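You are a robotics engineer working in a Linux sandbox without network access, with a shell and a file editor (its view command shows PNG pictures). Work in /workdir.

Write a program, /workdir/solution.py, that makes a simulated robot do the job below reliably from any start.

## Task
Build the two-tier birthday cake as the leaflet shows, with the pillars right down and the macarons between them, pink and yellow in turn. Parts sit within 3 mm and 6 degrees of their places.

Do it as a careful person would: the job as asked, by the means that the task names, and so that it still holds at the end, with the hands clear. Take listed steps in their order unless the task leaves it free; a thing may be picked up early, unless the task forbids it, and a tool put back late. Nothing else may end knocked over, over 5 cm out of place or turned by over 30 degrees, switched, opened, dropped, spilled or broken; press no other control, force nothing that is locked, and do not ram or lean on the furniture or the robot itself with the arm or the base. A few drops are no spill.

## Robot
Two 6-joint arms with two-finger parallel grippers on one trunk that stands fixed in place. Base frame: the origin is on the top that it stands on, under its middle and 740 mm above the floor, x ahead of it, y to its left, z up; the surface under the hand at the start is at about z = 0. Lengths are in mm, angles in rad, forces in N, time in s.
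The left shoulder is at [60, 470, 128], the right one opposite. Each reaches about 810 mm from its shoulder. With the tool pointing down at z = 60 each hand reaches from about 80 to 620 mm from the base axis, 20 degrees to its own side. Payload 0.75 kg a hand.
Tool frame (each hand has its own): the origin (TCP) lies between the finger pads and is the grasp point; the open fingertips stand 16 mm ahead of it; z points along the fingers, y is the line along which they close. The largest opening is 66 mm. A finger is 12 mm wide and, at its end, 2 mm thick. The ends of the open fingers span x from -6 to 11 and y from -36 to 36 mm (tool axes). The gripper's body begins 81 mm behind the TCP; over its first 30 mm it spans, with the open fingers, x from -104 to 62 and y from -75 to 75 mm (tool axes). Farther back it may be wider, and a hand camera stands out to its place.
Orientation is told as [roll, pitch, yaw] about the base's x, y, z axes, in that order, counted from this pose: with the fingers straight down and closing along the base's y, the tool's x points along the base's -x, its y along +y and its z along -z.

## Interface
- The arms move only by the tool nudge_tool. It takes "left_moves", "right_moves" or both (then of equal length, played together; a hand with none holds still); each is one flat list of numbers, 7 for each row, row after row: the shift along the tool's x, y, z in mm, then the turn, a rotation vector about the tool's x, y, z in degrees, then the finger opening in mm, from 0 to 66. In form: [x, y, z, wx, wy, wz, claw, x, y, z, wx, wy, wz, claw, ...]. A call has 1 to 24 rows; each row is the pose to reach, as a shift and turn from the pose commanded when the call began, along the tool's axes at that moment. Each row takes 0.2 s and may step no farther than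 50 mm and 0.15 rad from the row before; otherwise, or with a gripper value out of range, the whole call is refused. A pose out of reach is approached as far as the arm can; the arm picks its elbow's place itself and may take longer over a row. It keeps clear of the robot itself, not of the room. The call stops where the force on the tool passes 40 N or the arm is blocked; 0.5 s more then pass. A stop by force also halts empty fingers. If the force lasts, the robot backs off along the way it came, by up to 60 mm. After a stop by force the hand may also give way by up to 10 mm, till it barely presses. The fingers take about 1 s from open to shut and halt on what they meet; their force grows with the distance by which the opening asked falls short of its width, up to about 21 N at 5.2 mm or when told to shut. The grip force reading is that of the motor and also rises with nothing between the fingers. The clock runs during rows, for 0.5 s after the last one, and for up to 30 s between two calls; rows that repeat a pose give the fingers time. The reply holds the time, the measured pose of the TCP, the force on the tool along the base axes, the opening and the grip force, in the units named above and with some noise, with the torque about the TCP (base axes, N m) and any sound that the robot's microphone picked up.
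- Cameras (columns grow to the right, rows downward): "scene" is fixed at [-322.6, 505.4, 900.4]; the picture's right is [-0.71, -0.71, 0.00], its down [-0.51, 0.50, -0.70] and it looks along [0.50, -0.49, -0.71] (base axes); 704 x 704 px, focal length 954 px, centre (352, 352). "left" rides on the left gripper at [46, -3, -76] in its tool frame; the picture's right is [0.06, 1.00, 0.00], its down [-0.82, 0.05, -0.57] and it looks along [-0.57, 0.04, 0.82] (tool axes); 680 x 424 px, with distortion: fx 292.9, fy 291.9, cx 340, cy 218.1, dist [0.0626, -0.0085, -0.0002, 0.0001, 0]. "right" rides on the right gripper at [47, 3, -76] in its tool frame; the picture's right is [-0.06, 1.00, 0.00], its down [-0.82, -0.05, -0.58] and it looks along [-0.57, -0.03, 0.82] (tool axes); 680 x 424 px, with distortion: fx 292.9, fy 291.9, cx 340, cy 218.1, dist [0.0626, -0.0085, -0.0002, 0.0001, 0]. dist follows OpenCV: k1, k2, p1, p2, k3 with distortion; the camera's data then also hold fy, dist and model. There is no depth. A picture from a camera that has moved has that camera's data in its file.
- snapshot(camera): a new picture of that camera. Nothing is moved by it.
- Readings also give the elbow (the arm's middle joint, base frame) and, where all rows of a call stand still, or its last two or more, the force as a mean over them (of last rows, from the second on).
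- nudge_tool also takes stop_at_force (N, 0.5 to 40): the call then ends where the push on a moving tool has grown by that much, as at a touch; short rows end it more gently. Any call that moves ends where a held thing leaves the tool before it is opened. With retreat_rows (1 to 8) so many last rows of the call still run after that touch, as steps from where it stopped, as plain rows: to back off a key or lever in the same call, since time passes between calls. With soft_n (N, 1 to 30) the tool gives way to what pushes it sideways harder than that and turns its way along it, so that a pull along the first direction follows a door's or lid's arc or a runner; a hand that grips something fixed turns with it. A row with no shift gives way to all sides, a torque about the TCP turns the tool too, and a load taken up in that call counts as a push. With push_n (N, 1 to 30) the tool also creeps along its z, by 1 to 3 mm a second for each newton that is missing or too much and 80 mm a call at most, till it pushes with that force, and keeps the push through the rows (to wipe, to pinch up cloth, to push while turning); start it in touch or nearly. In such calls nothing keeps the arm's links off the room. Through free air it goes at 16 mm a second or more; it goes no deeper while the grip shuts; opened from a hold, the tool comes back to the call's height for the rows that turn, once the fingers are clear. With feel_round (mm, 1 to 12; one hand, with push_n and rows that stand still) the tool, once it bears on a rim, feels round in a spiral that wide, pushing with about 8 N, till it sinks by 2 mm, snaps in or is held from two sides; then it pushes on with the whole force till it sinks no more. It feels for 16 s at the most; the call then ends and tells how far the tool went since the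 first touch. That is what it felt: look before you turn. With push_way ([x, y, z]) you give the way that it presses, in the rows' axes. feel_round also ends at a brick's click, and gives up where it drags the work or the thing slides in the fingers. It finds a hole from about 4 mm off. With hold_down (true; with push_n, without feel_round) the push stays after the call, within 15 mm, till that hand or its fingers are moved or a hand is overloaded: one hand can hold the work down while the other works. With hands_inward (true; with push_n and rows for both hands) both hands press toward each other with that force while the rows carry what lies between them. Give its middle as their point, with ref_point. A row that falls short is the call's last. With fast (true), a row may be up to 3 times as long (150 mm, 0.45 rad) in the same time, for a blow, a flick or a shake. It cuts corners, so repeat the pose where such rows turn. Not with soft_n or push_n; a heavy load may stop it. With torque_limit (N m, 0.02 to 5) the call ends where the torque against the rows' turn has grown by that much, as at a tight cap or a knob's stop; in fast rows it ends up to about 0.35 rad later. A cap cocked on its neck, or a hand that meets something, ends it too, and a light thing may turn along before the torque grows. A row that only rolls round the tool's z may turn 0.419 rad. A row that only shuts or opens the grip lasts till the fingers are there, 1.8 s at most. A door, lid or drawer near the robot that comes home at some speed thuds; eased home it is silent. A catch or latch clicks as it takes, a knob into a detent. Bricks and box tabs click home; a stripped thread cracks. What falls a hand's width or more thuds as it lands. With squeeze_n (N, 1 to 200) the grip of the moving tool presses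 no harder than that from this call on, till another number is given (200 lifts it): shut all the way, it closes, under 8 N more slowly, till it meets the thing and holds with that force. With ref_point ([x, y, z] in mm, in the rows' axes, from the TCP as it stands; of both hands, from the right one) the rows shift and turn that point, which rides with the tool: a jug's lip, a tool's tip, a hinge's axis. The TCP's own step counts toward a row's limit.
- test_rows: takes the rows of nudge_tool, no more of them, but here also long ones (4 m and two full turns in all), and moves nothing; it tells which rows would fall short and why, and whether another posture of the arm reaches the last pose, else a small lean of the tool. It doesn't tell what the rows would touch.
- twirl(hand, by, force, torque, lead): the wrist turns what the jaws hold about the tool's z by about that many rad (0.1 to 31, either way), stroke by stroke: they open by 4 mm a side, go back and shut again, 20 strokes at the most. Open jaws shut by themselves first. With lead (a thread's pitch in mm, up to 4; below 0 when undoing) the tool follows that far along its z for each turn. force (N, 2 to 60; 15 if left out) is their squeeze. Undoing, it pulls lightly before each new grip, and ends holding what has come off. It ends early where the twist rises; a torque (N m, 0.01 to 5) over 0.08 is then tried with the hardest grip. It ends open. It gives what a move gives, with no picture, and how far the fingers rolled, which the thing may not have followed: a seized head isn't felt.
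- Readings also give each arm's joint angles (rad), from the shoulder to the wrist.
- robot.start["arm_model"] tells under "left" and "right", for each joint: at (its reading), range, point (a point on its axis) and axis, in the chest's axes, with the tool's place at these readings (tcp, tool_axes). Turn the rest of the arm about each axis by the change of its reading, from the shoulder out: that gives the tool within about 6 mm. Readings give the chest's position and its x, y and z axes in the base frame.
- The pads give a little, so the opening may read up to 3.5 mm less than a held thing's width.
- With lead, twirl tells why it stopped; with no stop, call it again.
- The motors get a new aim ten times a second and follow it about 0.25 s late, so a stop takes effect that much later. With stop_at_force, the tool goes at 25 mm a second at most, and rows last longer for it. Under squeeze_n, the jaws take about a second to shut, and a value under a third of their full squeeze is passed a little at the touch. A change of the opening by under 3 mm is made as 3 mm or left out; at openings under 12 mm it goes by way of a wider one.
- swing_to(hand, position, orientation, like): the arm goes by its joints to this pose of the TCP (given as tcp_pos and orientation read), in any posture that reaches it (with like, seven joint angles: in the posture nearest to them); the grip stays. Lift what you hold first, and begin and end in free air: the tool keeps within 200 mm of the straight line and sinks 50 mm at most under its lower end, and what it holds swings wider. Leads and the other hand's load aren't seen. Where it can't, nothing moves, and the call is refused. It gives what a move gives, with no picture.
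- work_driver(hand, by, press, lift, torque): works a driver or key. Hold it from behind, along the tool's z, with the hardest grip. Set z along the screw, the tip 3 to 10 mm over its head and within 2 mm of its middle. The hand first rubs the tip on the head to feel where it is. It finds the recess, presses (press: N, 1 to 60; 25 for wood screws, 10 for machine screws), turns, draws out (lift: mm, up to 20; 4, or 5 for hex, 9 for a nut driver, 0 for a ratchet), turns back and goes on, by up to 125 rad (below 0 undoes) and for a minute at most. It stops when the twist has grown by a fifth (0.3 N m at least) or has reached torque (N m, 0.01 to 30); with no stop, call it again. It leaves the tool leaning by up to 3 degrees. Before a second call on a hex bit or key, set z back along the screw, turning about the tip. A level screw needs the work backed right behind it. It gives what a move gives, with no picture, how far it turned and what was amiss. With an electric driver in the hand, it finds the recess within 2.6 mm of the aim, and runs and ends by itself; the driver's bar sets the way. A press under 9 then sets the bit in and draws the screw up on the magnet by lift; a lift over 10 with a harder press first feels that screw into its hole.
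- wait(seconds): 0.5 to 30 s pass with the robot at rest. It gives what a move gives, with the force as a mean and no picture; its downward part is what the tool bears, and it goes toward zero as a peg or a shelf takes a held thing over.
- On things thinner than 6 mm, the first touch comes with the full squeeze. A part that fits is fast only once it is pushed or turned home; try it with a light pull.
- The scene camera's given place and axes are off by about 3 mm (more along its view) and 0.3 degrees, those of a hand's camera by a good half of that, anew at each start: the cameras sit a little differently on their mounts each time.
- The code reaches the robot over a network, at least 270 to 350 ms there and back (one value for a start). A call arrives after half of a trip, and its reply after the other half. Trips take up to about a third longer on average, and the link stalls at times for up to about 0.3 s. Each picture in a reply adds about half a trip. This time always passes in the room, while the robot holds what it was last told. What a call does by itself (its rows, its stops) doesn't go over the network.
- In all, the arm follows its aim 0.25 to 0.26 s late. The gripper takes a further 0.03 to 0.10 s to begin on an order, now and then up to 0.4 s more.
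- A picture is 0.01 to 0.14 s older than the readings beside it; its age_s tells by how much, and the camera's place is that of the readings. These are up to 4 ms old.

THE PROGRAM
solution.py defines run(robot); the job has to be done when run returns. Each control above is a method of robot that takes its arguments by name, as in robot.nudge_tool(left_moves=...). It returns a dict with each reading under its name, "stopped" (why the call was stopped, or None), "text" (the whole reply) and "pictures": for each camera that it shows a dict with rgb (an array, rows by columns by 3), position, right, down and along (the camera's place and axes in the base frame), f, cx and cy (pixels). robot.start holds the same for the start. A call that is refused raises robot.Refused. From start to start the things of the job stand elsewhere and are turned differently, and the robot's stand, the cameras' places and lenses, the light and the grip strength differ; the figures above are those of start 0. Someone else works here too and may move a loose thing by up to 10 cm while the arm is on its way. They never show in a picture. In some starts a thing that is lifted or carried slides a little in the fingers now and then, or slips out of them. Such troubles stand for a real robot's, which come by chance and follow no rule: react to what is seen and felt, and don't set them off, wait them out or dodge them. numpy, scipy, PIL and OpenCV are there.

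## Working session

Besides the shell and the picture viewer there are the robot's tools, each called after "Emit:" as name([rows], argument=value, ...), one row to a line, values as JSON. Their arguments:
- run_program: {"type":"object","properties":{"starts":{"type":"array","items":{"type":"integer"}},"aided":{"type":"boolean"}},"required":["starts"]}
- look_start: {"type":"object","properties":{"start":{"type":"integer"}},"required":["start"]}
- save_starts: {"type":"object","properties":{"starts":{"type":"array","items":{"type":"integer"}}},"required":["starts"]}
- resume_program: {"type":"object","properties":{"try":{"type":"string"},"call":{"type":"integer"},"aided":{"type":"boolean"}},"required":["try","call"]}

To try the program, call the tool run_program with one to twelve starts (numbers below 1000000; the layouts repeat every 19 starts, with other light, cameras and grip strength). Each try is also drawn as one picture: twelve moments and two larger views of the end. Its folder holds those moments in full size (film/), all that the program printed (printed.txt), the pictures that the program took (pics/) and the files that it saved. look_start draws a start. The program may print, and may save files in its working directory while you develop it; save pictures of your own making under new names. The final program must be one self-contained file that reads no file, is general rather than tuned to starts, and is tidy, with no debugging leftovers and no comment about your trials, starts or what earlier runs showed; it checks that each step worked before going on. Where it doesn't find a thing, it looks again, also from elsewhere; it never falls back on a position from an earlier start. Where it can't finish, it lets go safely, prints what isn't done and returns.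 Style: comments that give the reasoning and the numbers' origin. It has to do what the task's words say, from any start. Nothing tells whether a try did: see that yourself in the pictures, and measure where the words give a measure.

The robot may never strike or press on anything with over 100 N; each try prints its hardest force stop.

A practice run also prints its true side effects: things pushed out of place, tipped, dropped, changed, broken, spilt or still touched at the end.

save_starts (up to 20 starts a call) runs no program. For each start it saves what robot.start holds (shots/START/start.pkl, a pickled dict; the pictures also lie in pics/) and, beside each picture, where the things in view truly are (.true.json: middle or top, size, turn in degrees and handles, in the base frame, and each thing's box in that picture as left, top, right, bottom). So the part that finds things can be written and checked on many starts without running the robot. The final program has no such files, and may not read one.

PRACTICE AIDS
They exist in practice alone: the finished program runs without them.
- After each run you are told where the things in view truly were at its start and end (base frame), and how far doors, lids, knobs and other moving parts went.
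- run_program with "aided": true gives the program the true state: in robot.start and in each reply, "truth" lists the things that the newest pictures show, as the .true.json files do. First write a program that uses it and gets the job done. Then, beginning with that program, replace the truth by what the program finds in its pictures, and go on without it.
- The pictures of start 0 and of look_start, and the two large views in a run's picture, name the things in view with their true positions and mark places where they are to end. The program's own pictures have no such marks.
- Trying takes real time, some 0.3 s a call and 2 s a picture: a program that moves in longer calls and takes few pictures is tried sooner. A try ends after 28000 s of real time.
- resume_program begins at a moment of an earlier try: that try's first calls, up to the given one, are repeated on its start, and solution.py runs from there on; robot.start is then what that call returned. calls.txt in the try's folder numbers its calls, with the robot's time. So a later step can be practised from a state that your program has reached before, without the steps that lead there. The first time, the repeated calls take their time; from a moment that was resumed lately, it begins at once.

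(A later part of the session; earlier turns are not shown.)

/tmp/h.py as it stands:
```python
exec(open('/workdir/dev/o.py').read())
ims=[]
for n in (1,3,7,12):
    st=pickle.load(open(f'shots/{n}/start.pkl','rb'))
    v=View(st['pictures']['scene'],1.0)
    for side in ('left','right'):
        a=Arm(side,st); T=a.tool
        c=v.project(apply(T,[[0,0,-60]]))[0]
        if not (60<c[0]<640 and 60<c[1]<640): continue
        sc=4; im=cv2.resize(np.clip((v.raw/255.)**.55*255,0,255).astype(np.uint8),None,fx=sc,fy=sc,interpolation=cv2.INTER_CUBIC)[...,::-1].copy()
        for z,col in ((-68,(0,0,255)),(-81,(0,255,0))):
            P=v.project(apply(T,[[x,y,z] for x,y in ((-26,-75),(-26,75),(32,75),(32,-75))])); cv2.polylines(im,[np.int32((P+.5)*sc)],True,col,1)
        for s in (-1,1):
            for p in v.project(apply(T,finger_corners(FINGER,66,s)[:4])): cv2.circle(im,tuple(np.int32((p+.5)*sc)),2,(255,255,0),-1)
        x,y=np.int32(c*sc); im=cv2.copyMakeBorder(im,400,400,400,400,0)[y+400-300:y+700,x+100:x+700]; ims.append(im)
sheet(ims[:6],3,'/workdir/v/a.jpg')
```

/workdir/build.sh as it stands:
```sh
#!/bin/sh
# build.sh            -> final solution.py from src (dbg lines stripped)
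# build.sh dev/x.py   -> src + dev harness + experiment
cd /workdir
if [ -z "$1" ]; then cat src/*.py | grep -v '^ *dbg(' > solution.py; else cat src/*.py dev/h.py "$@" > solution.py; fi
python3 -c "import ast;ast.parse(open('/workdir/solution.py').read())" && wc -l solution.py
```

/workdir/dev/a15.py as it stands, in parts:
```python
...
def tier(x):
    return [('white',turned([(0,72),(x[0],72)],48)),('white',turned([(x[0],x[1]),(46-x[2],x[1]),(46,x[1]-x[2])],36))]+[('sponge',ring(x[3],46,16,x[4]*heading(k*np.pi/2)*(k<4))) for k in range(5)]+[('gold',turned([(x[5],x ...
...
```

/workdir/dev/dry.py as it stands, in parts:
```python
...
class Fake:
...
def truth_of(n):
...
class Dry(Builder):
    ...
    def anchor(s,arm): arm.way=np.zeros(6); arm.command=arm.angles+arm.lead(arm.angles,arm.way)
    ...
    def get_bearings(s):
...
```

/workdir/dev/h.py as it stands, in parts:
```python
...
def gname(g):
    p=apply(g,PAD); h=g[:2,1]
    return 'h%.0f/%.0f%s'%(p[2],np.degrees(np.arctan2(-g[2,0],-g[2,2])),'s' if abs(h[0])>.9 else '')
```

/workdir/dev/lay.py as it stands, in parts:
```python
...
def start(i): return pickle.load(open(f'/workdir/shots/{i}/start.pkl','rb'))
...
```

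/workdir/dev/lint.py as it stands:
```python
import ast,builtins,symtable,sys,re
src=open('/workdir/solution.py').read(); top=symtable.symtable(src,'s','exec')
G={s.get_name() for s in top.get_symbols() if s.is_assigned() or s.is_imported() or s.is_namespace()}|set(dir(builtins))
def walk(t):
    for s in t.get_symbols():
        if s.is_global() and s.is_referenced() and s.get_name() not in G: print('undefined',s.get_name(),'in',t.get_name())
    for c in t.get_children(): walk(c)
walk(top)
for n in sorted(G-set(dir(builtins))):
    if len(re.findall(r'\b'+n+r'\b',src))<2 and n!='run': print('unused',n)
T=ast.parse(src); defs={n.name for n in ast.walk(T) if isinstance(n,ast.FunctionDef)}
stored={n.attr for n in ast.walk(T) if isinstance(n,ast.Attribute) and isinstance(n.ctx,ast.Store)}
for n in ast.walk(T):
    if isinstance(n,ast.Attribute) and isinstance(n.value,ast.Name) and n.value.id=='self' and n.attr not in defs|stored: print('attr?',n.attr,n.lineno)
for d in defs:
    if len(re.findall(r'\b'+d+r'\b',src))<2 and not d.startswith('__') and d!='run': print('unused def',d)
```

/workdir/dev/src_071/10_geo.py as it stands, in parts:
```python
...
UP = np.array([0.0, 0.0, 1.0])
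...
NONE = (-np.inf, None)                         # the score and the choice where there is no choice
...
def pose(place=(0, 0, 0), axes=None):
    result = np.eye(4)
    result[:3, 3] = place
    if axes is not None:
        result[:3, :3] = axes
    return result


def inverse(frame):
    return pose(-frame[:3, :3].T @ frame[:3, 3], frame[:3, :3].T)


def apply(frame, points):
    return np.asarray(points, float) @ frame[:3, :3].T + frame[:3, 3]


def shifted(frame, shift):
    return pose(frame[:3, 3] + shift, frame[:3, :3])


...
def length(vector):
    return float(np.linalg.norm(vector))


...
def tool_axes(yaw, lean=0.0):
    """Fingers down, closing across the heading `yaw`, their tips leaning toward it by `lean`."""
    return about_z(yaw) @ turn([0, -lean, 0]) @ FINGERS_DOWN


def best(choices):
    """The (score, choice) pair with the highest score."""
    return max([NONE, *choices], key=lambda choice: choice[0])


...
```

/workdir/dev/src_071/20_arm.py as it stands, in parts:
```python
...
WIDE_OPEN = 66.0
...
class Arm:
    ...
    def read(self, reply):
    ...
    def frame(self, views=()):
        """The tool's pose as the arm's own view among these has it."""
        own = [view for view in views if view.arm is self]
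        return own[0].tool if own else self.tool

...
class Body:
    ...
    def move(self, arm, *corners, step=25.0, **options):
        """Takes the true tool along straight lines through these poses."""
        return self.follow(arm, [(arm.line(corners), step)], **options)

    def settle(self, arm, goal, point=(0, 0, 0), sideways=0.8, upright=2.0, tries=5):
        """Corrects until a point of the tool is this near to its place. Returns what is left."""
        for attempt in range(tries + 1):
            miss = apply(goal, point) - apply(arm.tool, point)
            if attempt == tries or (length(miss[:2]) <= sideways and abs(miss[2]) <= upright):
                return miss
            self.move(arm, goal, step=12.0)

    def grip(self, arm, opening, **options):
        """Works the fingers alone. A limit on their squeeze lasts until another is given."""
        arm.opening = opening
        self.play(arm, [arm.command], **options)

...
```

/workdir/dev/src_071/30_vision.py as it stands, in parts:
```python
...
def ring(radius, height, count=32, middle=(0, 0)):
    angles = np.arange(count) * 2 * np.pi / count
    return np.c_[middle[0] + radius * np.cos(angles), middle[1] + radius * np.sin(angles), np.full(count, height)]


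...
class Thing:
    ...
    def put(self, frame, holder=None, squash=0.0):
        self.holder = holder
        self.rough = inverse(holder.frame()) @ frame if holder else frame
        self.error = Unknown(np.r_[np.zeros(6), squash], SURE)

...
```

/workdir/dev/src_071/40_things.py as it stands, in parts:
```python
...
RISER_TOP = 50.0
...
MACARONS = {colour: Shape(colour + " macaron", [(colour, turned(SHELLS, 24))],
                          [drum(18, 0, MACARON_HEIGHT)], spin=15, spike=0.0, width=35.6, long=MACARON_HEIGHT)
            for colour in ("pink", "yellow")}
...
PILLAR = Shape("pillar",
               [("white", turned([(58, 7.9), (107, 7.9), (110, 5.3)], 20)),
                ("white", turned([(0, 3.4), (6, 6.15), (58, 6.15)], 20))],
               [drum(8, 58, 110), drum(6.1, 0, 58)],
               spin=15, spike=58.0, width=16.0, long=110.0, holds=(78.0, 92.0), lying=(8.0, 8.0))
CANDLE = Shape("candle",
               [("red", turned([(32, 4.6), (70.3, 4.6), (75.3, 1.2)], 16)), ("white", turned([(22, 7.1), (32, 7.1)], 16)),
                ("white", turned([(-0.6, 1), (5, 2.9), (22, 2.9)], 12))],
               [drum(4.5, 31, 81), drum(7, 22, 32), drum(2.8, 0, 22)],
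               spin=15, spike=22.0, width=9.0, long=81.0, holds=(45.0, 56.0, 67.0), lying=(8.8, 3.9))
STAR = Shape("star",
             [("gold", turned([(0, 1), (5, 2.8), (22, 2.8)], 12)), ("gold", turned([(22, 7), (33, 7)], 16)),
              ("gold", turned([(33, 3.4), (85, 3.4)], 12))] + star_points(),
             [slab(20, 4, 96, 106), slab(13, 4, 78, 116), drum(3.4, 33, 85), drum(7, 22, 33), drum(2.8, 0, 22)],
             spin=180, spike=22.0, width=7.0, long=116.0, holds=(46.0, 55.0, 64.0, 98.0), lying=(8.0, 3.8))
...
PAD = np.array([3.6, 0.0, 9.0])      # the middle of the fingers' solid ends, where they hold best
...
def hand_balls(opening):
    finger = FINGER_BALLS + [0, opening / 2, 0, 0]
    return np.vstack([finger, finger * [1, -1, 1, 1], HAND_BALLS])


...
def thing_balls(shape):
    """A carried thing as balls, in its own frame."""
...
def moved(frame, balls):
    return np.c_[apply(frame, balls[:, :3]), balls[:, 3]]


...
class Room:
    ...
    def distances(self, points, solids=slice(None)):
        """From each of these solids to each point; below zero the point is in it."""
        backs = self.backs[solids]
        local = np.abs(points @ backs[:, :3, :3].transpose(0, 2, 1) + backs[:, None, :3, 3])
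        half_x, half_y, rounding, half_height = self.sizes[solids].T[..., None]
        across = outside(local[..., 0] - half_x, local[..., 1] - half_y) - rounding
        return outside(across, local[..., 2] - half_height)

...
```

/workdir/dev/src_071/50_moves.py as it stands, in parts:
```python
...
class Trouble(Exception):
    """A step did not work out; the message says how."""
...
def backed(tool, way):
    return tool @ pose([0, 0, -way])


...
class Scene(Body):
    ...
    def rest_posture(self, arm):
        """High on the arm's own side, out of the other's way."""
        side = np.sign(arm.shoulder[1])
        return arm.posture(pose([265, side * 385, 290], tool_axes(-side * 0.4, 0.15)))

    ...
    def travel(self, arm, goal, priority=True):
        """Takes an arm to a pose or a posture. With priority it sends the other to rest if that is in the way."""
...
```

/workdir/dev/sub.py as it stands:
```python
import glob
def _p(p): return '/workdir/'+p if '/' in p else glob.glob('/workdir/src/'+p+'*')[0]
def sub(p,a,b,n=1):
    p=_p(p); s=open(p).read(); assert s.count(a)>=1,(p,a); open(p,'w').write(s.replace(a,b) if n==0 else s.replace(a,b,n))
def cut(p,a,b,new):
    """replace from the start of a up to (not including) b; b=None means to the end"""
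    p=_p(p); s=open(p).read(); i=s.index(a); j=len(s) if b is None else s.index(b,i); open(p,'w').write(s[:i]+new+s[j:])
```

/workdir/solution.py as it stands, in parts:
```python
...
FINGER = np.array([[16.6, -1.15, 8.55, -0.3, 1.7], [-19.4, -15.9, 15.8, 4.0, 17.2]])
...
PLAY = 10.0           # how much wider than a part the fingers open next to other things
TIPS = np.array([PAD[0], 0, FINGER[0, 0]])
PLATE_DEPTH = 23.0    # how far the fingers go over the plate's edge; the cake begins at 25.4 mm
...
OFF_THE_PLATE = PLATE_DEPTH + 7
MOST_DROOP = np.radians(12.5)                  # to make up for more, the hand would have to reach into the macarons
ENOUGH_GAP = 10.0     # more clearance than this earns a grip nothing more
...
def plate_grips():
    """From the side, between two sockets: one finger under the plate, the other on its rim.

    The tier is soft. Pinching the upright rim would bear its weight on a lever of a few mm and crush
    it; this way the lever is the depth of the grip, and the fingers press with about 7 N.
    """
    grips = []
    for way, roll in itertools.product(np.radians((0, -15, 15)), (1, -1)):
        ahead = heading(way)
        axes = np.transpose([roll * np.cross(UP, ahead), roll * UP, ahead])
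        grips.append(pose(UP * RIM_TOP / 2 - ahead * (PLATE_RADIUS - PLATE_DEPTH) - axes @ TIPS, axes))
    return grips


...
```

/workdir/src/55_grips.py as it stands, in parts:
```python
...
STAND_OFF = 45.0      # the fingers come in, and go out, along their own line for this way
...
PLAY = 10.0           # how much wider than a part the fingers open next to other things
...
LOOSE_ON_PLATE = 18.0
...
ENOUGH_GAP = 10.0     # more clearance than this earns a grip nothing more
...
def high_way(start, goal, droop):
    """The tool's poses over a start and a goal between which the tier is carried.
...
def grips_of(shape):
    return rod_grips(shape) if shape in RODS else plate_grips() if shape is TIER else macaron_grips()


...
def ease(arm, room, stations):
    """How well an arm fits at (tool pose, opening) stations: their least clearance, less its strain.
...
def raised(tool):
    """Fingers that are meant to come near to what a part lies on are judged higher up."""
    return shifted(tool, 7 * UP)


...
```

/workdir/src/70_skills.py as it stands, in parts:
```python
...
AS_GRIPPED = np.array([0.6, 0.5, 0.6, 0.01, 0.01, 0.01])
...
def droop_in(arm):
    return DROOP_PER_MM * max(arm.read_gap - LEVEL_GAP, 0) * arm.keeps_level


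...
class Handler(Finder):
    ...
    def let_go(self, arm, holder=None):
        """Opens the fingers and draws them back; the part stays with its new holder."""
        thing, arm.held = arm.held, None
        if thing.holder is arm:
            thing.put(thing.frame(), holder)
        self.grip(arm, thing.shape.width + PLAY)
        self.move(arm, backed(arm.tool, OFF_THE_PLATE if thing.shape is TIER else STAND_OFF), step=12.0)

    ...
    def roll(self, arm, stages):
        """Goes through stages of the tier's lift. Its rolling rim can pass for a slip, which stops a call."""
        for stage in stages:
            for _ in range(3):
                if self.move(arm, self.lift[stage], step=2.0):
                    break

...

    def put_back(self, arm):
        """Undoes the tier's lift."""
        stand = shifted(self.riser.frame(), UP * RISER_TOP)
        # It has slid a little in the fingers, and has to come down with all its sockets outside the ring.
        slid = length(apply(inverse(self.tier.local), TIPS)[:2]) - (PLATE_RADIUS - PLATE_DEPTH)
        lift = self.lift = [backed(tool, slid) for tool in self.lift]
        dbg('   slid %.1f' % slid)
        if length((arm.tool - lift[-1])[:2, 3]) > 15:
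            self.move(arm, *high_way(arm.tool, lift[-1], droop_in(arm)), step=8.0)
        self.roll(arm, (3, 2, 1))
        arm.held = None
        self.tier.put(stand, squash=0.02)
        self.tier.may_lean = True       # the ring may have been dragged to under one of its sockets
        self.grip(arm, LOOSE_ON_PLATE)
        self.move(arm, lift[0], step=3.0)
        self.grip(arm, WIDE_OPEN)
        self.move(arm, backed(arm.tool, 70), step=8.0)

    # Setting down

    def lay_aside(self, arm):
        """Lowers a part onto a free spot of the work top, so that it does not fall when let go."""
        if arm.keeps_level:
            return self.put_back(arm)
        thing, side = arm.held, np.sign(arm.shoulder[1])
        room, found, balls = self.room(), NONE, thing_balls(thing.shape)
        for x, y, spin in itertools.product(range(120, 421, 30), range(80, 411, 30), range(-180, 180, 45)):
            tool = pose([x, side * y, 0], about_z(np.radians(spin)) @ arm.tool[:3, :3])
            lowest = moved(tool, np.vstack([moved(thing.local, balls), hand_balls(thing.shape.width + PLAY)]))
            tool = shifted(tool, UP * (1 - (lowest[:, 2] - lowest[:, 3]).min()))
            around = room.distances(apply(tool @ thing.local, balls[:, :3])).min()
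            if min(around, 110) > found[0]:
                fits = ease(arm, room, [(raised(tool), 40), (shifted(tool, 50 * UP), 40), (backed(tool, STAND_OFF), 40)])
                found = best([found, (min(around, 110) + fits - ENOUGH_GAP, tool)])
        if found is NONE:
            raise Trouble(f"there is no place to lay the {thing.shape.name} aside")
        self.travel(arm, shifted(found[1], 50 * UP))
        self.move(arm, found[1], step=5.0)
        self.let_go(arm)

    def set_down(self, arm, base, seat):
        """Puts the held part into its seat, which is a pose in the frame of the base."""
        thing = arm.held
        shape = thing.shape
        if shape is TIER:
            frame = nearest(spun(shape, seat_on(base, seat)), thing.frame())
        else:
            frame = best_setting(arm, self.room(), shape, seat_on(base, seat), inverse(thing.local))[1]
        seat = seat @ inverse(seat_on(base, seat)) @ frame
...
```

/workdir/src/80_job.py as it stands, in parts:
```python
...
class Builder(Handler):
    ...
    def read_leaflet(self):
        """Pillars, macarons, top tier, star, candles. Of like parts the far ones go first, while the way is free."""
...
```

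View /workdir/runs/077_start124/film.png

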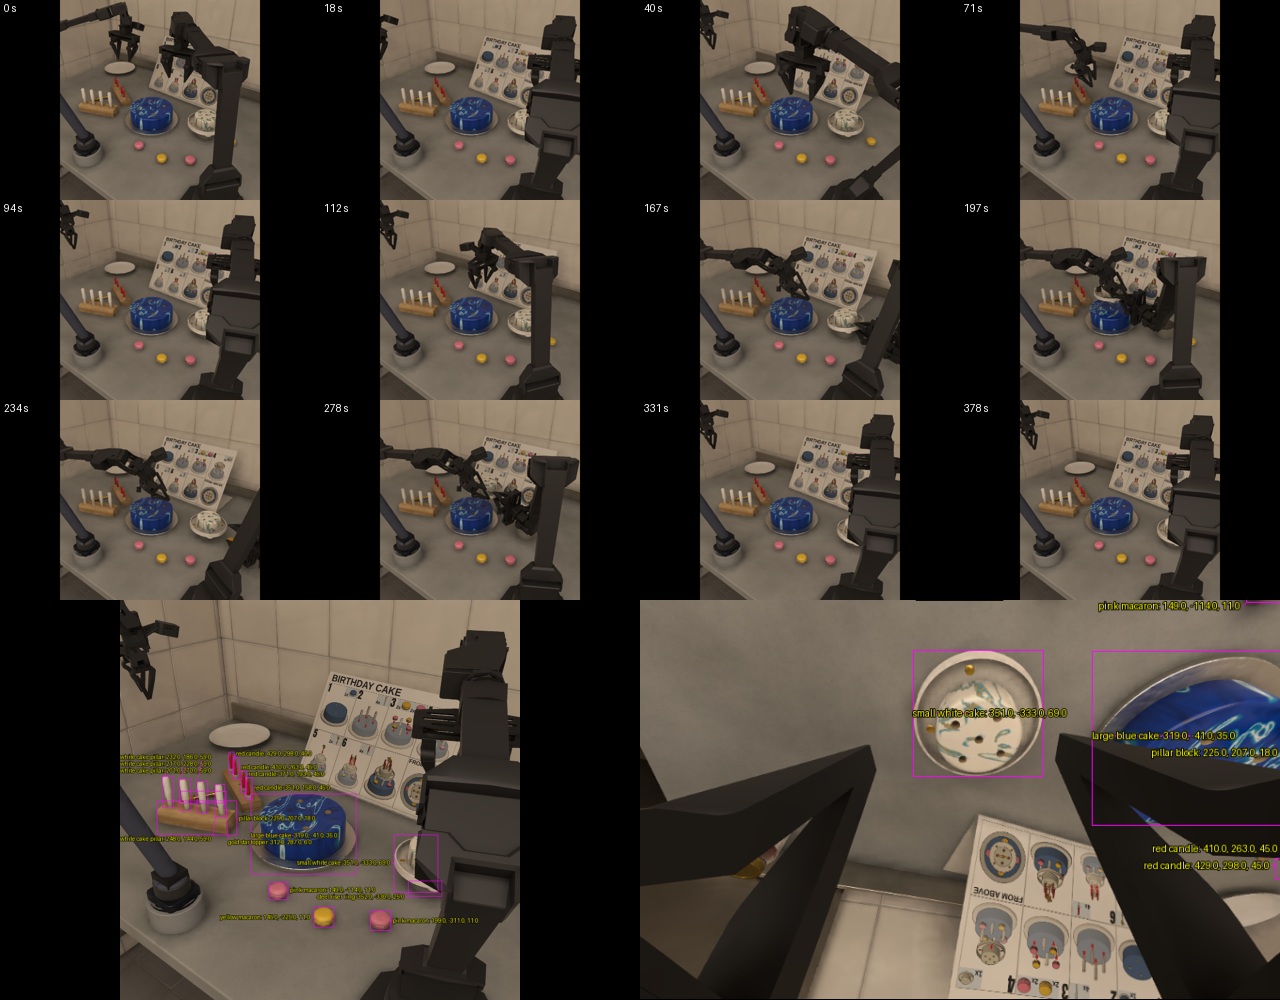

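```bash
cd /workdir && python3 - <<'EOF'
exec(open('/workdir/dev/sub.py').read())
cut('70_','''    def put_back(self, arm):''','''    def set_down(self, arm, base, seat):''','''    def put_back(self, arm):
        """Undoes the tier's lift."""
        # It slides out by about 3 mm as it is lifted, and has to come down with all its sockets outside the ring.
        lift = self.lift = [backed(tool, 3) for tool in self.lift]
        if length((arm.tool - lift[-1])[:2, 3]) > 15:
            self.move(arm, *high_way(arm.tool, lift[-1], droop_in(arm)), step=8.0)
        self.roll(arm, (3, 2, 1))
        arm.held = None
        self.tier.put(shifted(self.riser.frame(), UP * RISER_TOP), squash=0.02)
        self.tier.may_lean = True       # the ring may have been dragged to under one of its sockets
        self.grip(arm, LOOSE_ON_PLATE)
        self.move(arm, lift[0], step=3.0)
        self.grip(arm, WIDE_OPEN)
        # The lower finger has to be well clear of the plate, or it would drag it along.
        clear = shifted(lift[0], -1.5 * UP)
        self.settle(arm, clear, PAD, sideways=3.0, upright=1.0, tries=4)
        self.move(arm, backed(clear, 70), step=8.0)

    # Setting down

    def lay_aside(self, arm):
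        """Lowers a part onto a free spot of the work top, so that it does not fall when let go."""
        if arm.keeps_level:
            return self.put_back(arm)
        thing, side = arm.held, np.sign(arm.shoulder[1])
        room, found, balls = self.room(), NONE, thing_balls(thing.shape)
        load = np.vstack([moved(thing.local, balls), hand_balls(thing.shape.width + PLAY)])
        for spin, lean in itertools.product(np.radians(range(-180, 180, 45)), np.radians((0, 25, 50, -25))):
            low = pose(axes=tool_axes(spin, lean))
            low = shifted(low, UP * (1 - (moved(low, load)[:, 2] - load[:, 3]).min()))
            # The lower its middle is, the less it topples.
            fall = apply(low @ thing.local, UP * thing.shape.long / 2)[2]
            for x, y in itertools.product(range(120, 421, 30), range(80, 411, 30)):
                tool = shifted(low, [x, side * y, 0])
                merit = min(room.distances(apply(tool @ thing.local, balls[:, :3])).min(), 110) - fall
                if merit > found[0]:
                    fits = ease(arm, room, [(raised(tool), 40), (shifted(tool, 50 * UP), 40), (backed(tool, STAND_OFF), 40)])
                    found = best([found, (merit + fits - ENOUGH_GAP, tool)])
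        if found is NONE:
            raise Trouble(f"there is no place to lay the {thing.shape.name} aside")
        self.travel(arm, shifted(found[1], 50 * UP))
        self.move(arm, found[1], step=5.0)
        self.let_go(arm)

''')
EOF
grep -n "def tool_axes" -A8 src/*; grep -n "^def best\|^NONE" -A5 src/10_geo*; grep -n "def distances" -A14 src/*; grep -n "def gap" -A14 src/50*; grep -v '^~~' runs/071_start112/dbg.txt | tail -12 | cut -c1-200; sed -n 1,40p dev/dry7.py
```

```text
src/10_geo.py:95:def tool_axes(yaw, lean=0.0):
src/10_geo.py-96-    """Fingers down, closing across the heading `yaw`, their tips leaning toward it by `lean`."""
src/10_geo.py-97-    return about_z(yaw) @ turn([0, -lean, 0]) @ FINGERS_DOWN
src/10_geo.py-98-
src/10_geo.py-99-
src/10_geo.py-100-def best(choices):
src/10_geo.py-101-    """The (score, choice) pair with the highest score."""
src/10_geo.py-102-    return max([NONE, *choices], key=lambda choice: choice[0])
src/10_geo.py-103-
15:NONE = (-np.inf, None)                         # the score and the choice where there is no choice
16-
17-
18-def turn(vector):
19-    return cv2.Rodrigues(np.asarray(vector, float))[0]
20-
--
100:def best(choices):
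101-    """The (score, choice) pair with the highest score."""
102-    return max([NONE, *choices], key=lambda choice: choice[0])
103-
104-
105-class Unknown:
src/40_things.py:197:    def distances(self, points, solids=slice(None)):
src/40_things.py-198-        """From each of these solids to each point; below zero the point is in it."""
src/40_things.py-199-        backs = self.backs[solids]
src/40_things.py-200-        local = np.abs(points @ backs[:, :3, :3].transpose(0, 2, 1) + backs[:, None, :3, 3])
src/40_things.py-201-        half_x, half_y, rounding, half_height = self.sizes[solids].T[..., None]
src/40_things.py-202-        across = outside(local[..., 0] - half_x, local[..., 1] - half_y) - rounding
src/40_things.py-203-        return outside(across, local[..., 2] - half_height)
src/40_things.py-204-
src/40_things.py-205-    def gaps(self, balls):
src/40_things.py-206-        """For each ball, the free way to the nearest thing, or to the work top."""
src/40_things.py-207-        gaps = np.minimum(self.distances(balls[:, :3]).min(axis=0), balls[:, 2])
src/40_things.py-208-        if self.balls is not None:
src/40_things.py-209-            gaps = np.minimum(gaps, (cdist(balls[:, :3], self.balls[:, :3]) - self.balls[:, 3]).min(axis=1))
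src/40_things.py-210-        return gaps - balls[:, 3]
src/40_things.py-211-
59:    def gap(self, arm, angles, room):
60-        """An arm's clearance in a posture; 8 mm from itself are as good as the full gap from the room."""
61-        return min(room.gap(self.balls(arm, angles)), arm.own_gap(angles) + TRAVEL_GAP - 8)
62-
63-    def rest_posture(self, arm):
64-        """High on the arm's own side, out of the other's way."""
65-        side = np.sign(arm.shoulder[1])
66-        return arm.posture(pose([265, side * 385, 290], tool_axes(-side * 0.4, 0.15)))
67-
68-    def way_out(self, arm, angles, room):
69-        """Postures along up to three straight lines that lead from a tight spot into the open.
70-
71-        They go up or back along the fingers, and sideways only where that gains nothing.
72-        """
73-        way, gap = [angles], self.gap(arm, angles, room)
      fit146 candle 0.45 top tier 0.70 star 0.43
      slip [-0.15 -0.21 -0.12] [-0.62  0.18 -0.02] gap 8.6
   miss [ 1.08 24.21  0.49] agree 0.45 0.70 TRUE [339.0, 44.0, 194.0] tilt 1 yaw 149.0 est-true [ 6.5 -2.3  2.9]
   lowered 17.0 [ 0.71 -0.02  1.96] [-0.1, -2.0, 1.6] TRUE [339.0, 45.0, 189.0] tilt 1 yaw 149.0 est-true [ 7.  -2.9  2.7]
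   lowered 13.0 [ 0.41  0.06 -0.01] [-0.3, -3.2, 2.3] TRUE [339.0, 44.0, 183.0] tilt 1 yaw 149.0 est-true [ 6.6 -1.7  2.7]
   lowered 9.0 [ 0.22 -0.13  0.13] [1.2, -1.2, 1.6] TRUE [339.0, 44.0, 179.0] tilt 1 yaw 149.0 est-true [ 6.5 -1.8  2.8]
   ~~MOVED yellow macaron [240.  71.  75.] by 3 call 793
   lowered 1.0 [-0.13 -0.28  5.57] [0.9, -0.6, 6.3] TRUE [338.0, 44.0, 177.0] tilt 1 yaw 149.0 est-true [ 7.1 -2.2  2.3]
   ~~MOVED yellow macaron [240.  71.  81.] by 4 call 794
!!! SETBACK the candle does not go into its place call 795 t 1455.0
!!! SETBACK there is no place to lay the candle aside call 796 t 1456.3
END call 797 t 1462.3 real 1913 cpu 157
exec(open('/workdir/dev/dry.py').read().split("if __name__")[0])
for n in [int(a) for a in sys.argv[1:]] or range(19):
    st=pickle.load(open(f'/workdir/shots/{n}/start.pkl','rb')); S=Dry(Fake(st)); S.T=truth_of(n)
    S.survey=lambda: None; S.circle=lambda *a: []
    for a in S.arms: a.angles=S.rest_posture(a); S.anchor(a)
    S.get_bearings(); S.steps=S.read_leaflet()
    for stp in S.steps[:8]:
        t=next(t for t in S.things if t.shape is stp.shape and t.holder is not S.cake); t.put(seat_on(S.cake,stp.seat),S.cake)
    seat=seat_on(S.cake,S.steps[8].seat); room=S.room([S.tier]); out=[]
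    for arm in S.arms:
        sc,g=best_carrying(arm,room,S.tier.frame(),seat)
        if g is not None:
            L=lifting(S.tier.frame()@g); gaps=[room.gap(arm_balls(arm,arm.posture(t),o)) for t,o in ((backed(L[0],100),66),(L[0],66),(L[1],18),(L[2],13))]
            out.append('%s %.1f way %.0f roll %.0f gaps %s'%(arm.side,sc,np.degrees(bearing((S.tier.frame()@g)[:3,2])),g[2,1],np.round(gaps,1)))
    print(n,out,flush=True)
```

```bash
cd /workdir && python3 - <<'EOF'
exec(open('/workdir/dev/sub.py').read())
cut('70_','''        thing, side = arm.held, np.sign(arm.shoulder[1])
        room, found, balls''','''        self.travel(arm, shifted(found[1], 50 * UP))''','''        thing, side, room, spots = arm.held, np.sign(arm.shoulder[1]), self.room(), []
        load = np.vstack([moved(thing.local, thing_balls(thing.shape)), hand_balls(thing.shape.width + PLAY)])
        for spin, lean in itertools.product(np.radians(range(-180, 180, 45)), np.radians((0, 25, 50, -25))):
            low = pose(axes=tool_axes(spin, lean))
            low = shifted(low, UP * (1 - (moved(low, load)[:, 2] - load[:, 3]).min()))
            for x, y in itertools.product(range(120, 421, 30), range(80, 411, 30)):
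                tool = shifted(low, [x, side * y, 0])
                # The farther its middle is from other things and the lower, the less harm it does if it topples.
                middle = apply(tool @ thing.local, UP * thing.shape.long / 2)
                spots.append((min(room.distances(middle[None]).min(), 130) - middle[2], tool))
        found = NONE
        for merit, tool in sorted(spots, key=lambda spot: -spot[0]):
            if merit > found[0] + ENOUGH_GAP / 2:
                fits = ease(arm, room, [(raised(tool), 40), (shifted(tool, 50 * UP), 40), (backed(tool, STAND_OFF), 40)])
                found = best([found, (merit + fits - ENOUGH_GAP, tool)])
        if found is NONE:
            raise Trouble(f"there is no place to lay the {thing.shape.name} aside")
''')
EOF
./build.sh >/dev/null; sed -n 1,60p dev/dry.py | cut -c1-220
```

```text
"""kinematic dry run with perfect perception"""
exec(open('/workdir/dev/o.py').read())
VERB=os.environ.get('V')
NOTES=[]
def dbg(*a):
    s=' '.join(str(x) for x in a)
    if VERB: print(s)
    if any(k in s for k in ('NO HELPER','SETBACK','STOPOVER','no travel','LOW')): NOTES.append(CUR[0]+s.strip()[:60])
    if s.startswith('=== STEP'): CUR[0]='%s:'%a[1]
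    if s.startswith('PICK'): PICKS.append(a[1][:2]+a[2][0].upper()+(a[3] if a[1] in('star','candle') else a[3].split('/')[1].strip('s')) if a[0]=='PICK' else 'tier'+a[1][0].upper())
CUR=['']; PICKS=[]
def keep(S): return ''
def record(*a): return ''
def agreement(*a): return 0.9
best_agreement=agreement
class Fake:
    n=0; t=0; last={'left_contact_force':0,'right_contact_force':0}
    class Refused(Exception): pass
    def __init__(s,start): s.start=start
    def wait(s,**k): return None
    def near(s,t): return ''
def truth_of(n):
    T={}
    for c in ('scene','left','right'):
        J=json.load(open(f'/workdir/shots/{n}/pics/000_{c}.true.json')); J=J if isinstance(J,list) else J['things']
        for t in J:
            if not any(length(np.array(u['centre'])-t['centre'])<3 for u in T.get(t['name'],[])): T.setdefault(t['name'],[]).append(t)
    for m in STARTS:
        if m%19==n and any(len(T.get(k,[]))<c for k,c in (('gold star topper',1),('cake leaflet',1),('pink macaron',2),('yellow macaron',2))):
            for k,v in getsv(m)['truth'].items():
                if len(v)>len(T.get(k,[])): T[k]=v
    T['n']=n
    return T
LEAF={1:(542,-3),3:(507,-55),0:(461,-138),2:(571,-26),4:(532,8),5:(451,-53),6:(535,27),9:(542,150),10:(550,-40),11:(502,-91),14:(387,34),15:(519,0),17:(569,32),18:(408,103)}
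class Dry(Builder):
    worst=99; rows=0; elbow=0
    def take(s,r): return r
    def check_seats(s,*a): pass
    def anchor(s,arm): arm.way=np.zeros(6); arm.command=arm.angles+arm.lead(arm.angles,arm.way)
    def follow(s,arm,legs,**o):
        qs=np.vstack([arm.paced(*l) for l in legs]); s.rows+=len(qs)+4; s.robot.n+=1; s.robot.t=round(s.rows*.2)
        arm.gap=max(arm.opening,arm.held.shape.width+1 if arm.held else 0)
        room=s.room([t for t in s.things if t is s.target or (t is s.riser and s.target is s.tier)],balls=coarse(s.balls(s.other(arm))) if not s.meeting else None)
        for q in qs:
            b=arm_balls(arm,q,arm.gap); g=room.gap(b[(b[:,3]>1.5)|(b[:,2]>9)])
            if arm is s.left: s.elbow=max(s.elbow,arm.chain(q)[1][2][1])
            if g<s.worst:
                s.worst=g; s.where=CUR[0]+sys._getframe(2).f_code.co_name
                b=b[(b[:,3]>1.5)|(b[:,2]>9)]; k=room.gaps(b).argmin(); dd=room.distances(b[k:k+1,:3])[:,0]
                s.where+='(%s %s op%.0f)'%(room.owners[dd.argmin()].shape.name if dd.min()<b[k,2] else 'top',apply(inverse(arm.truly(q)[0]),b[k,:3]).round(),arm.gap)
        arm.angles=qs[-1]; return True
    target=None; meeting=False; where=''
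    def grip(s,arm,opening,rows=1,**o):
        arm.opening=opening; arm.gap=max(opening,s.target.shape.width+1 if opening==0 else 0); arm.read_gap=10.5 if s.target.shape is TIER else s.target.shape.width*.9; arm.squeeze=20 if o.get('squeeze_n',0)>100 else 7; 
    def look(s,arm,worker=None):
        s.rows+=2
        class V: pass
        v=V(); v.arm=arm; v.tool=arm.tool; v.error=V(); v.error.cov=np.eye(6); return v
    def match(s,*a,**k): return None
    def measure(s,*a,**k): return None
```

```bash
cd /workdir && cat > dev/dry8.py <<'EOF'
exec(open('/workdir/dev/dry.py').read().split("if __name__")[0])
import time,random
random.seed(1)
for n in [int(a) for a in sys.argv[1:]] or range(0,19,4):
    st=pickle.load(open(f'/workdir/shots/{n}/start.pkl','rb')); out=[]
    for shape in (PILLAR,CANDLE,CANDLE,STAR,MACARONS['pink']):
        S=Dry(Fake(st)); S.T=truth_of(n); S.survey=lambda: None; S.circle=lambda *a: []
        for a in S.arms: a.angles=S.rest_posture(a); S.anchor(a)
        S.get_bearings(); S.steps=S.read_leaflet()
        t=next(t for t in S.things if t.shape is shape); g=random.choice(grips_of(shape)); arm=S.right if shape.name.endswith('macaron') else S.left
        t.put(arm.tool@inverse(g),arm); arm.held=t; arm.hold=(t.local,AS_GRIPPED); arm.opening=0; S.target=t
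        t0=time.time()
        try:
            S.lay_aside(arm); out.append('%s %s z%.0f tilt%.0f %.1fs'%(shape.name[:4],gname(g),apply(t.frame(),UP*shape.long/2)[2],np.degrees(np.arccos(t.frame()[2,2])),time.time()-t0))
        except Trouble as e: out.append('%s %s FAIL %s %.1fs'%(shape.name,gname(g),e,time.time()-t0))
    print(n,out,flush=True)
EOF
timeout 500 python3 dev/dry8.py
```

```text
0 ['pill h78/-0 z39 tilt50 0.2s', 'cand h67/58 z10 tilt83 0.3s', 'cand h45/-0 z28 tilt50 0.2s', 'star h55/67 z23 tilt92 0.3s', 'pink h14/-20 z12 tilt5 0.3s']
4 ['pill h92/-75 z17 tilt100 0.3s', 'cand h67/-90 z9 tilt90 0.3s', 'cand h67/-60 z9 tilt85 0.3s', 'star h55/-90s z10 tilt90 0.3s', 'pink h13/-0 z15 tilt25 0.2s']
8 ['pill h78/-45 z13 tilt95 0.3s', 'cand h67/-45 z17 tilt70 0.2s', 'cand h45/-75 z12 tilt100 0.3s', 'star h55/67s z11 tilt92 0.2s', 'pink h14/30 z12 tilt5 0.2s']
12 ['pill h92/15 z45 tilt40 0.2s', 'cand h45/-90 z9 tilt90 0.2s', 'cand h67/-90 z9 tilt90 0.2s', 'star h55/90 z21 tilt90 0.3s', 'pink h13/-0 z11 tilt0 0.2s']
16 ['pill h92/-0 z39 tilt50 0.3s', 'cand h45/30 z25 tilt55 0.2s', 'cand h56/30 z25 tilt55 0.3s', 'star h46/45 z23 tilt70 0.2s', 'pink h14/-20 z12 tilt5 0.3s']
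```

```bash
cd /workdir && python3 - <<'EOF'
exec(open('/workdir/dev/sub.py').read())
cut('55_','''TIPS = np.array''','''MOST_DROOP =''','''TIPS = np.array([PAD[0], 0, FINGER[0, 0]])     # the point between the fingers' ends
PLATE_DEPTH = 23.0    # how far the fingers go over the edge of the tier's plate; the cake begins at 25.4 mm
OFF_THE_PLATE = PLATE_DEPTH + 7
LOOSE_ON_PLATE = 18.0                          # an opening that leaves the 15.5 mm rim free
''')
sub('55_','the fingers press with about 7 N.','the fingers press with about 6.5 N.')
EOF
grep -n "lower fingertip's rise" -A3 src/55_grips*; ./build.sh && python3 dev/lint.py; grep -n "dbg\|open(\|import \|truth" solution.py; cp -r src dev/src_078; sed -n 1,40p solution.py
```

```text
63:    # The lower fingertip's rise and advance, the fingers' dip and their opening.
64-    for rise, advance, dip, opening in ((-4.5, 0, 4, WIDE_OPEN), (19, 2, 8, 13), (26, 2, 4, 13), (39, 2, 0, 12)):
65-        axes = turn(np.cross(UP, ahead) * np.radians(dip)) @ level[:3, :3]
66-        tools.append(pose(underside + UP * rise + ahead * advance - axes @ (TIPS + [0, down * opening / 2, 0]), axes))
2173 solution.py
1:import copy
2:import itertools
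4:import cv2
5:import numpy as np
6:from scipy.spatial.distance import cdist
7:from scipy.spatial.transform import Rotation
import copy
import itertools

import cv2
import numpy as np
from scipy.spatial.distance import cdist
from scipy.spatial.transform import Rotation

# ------------------------------------------------------------------------------------------------
# Geometry. A pose is a 4 x 4 matrix; lengths are in mm.
# ------------------------------------------------------------------------------------------------

UP = np.array([0.0, 0.0, 1.0])
FINGERS_DOWN = np.diag([-1.0, 1.0, -1.0])      # the tool's axes at the orientation [0, 0, 0]
NONE = (-np.inf, None)                         # the score and the choice where there is no choice


def turn(vector):
    return cv2.Rodrigues(np.asarray(vector, float))[0]


def turn_of(matrix):
    return Rotation.from_matrix(matrix[:3, :3]).as_rotvec()


def pose(place=(0, 0, 0), axes=None):
    result = np.eye(4)
    result[:3, 3] = place
    if axes is not None:
        result[:3, :3] = axes
    return result


def inverse(frame):
    return pose(-frame[:3, :3].T @ frame[:3, 3], frame[:3, :3].T)


def apply(frame, points):
    return np.asarray(points, float) @ frame[:3, :3].T + frame[:3, 3]
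```

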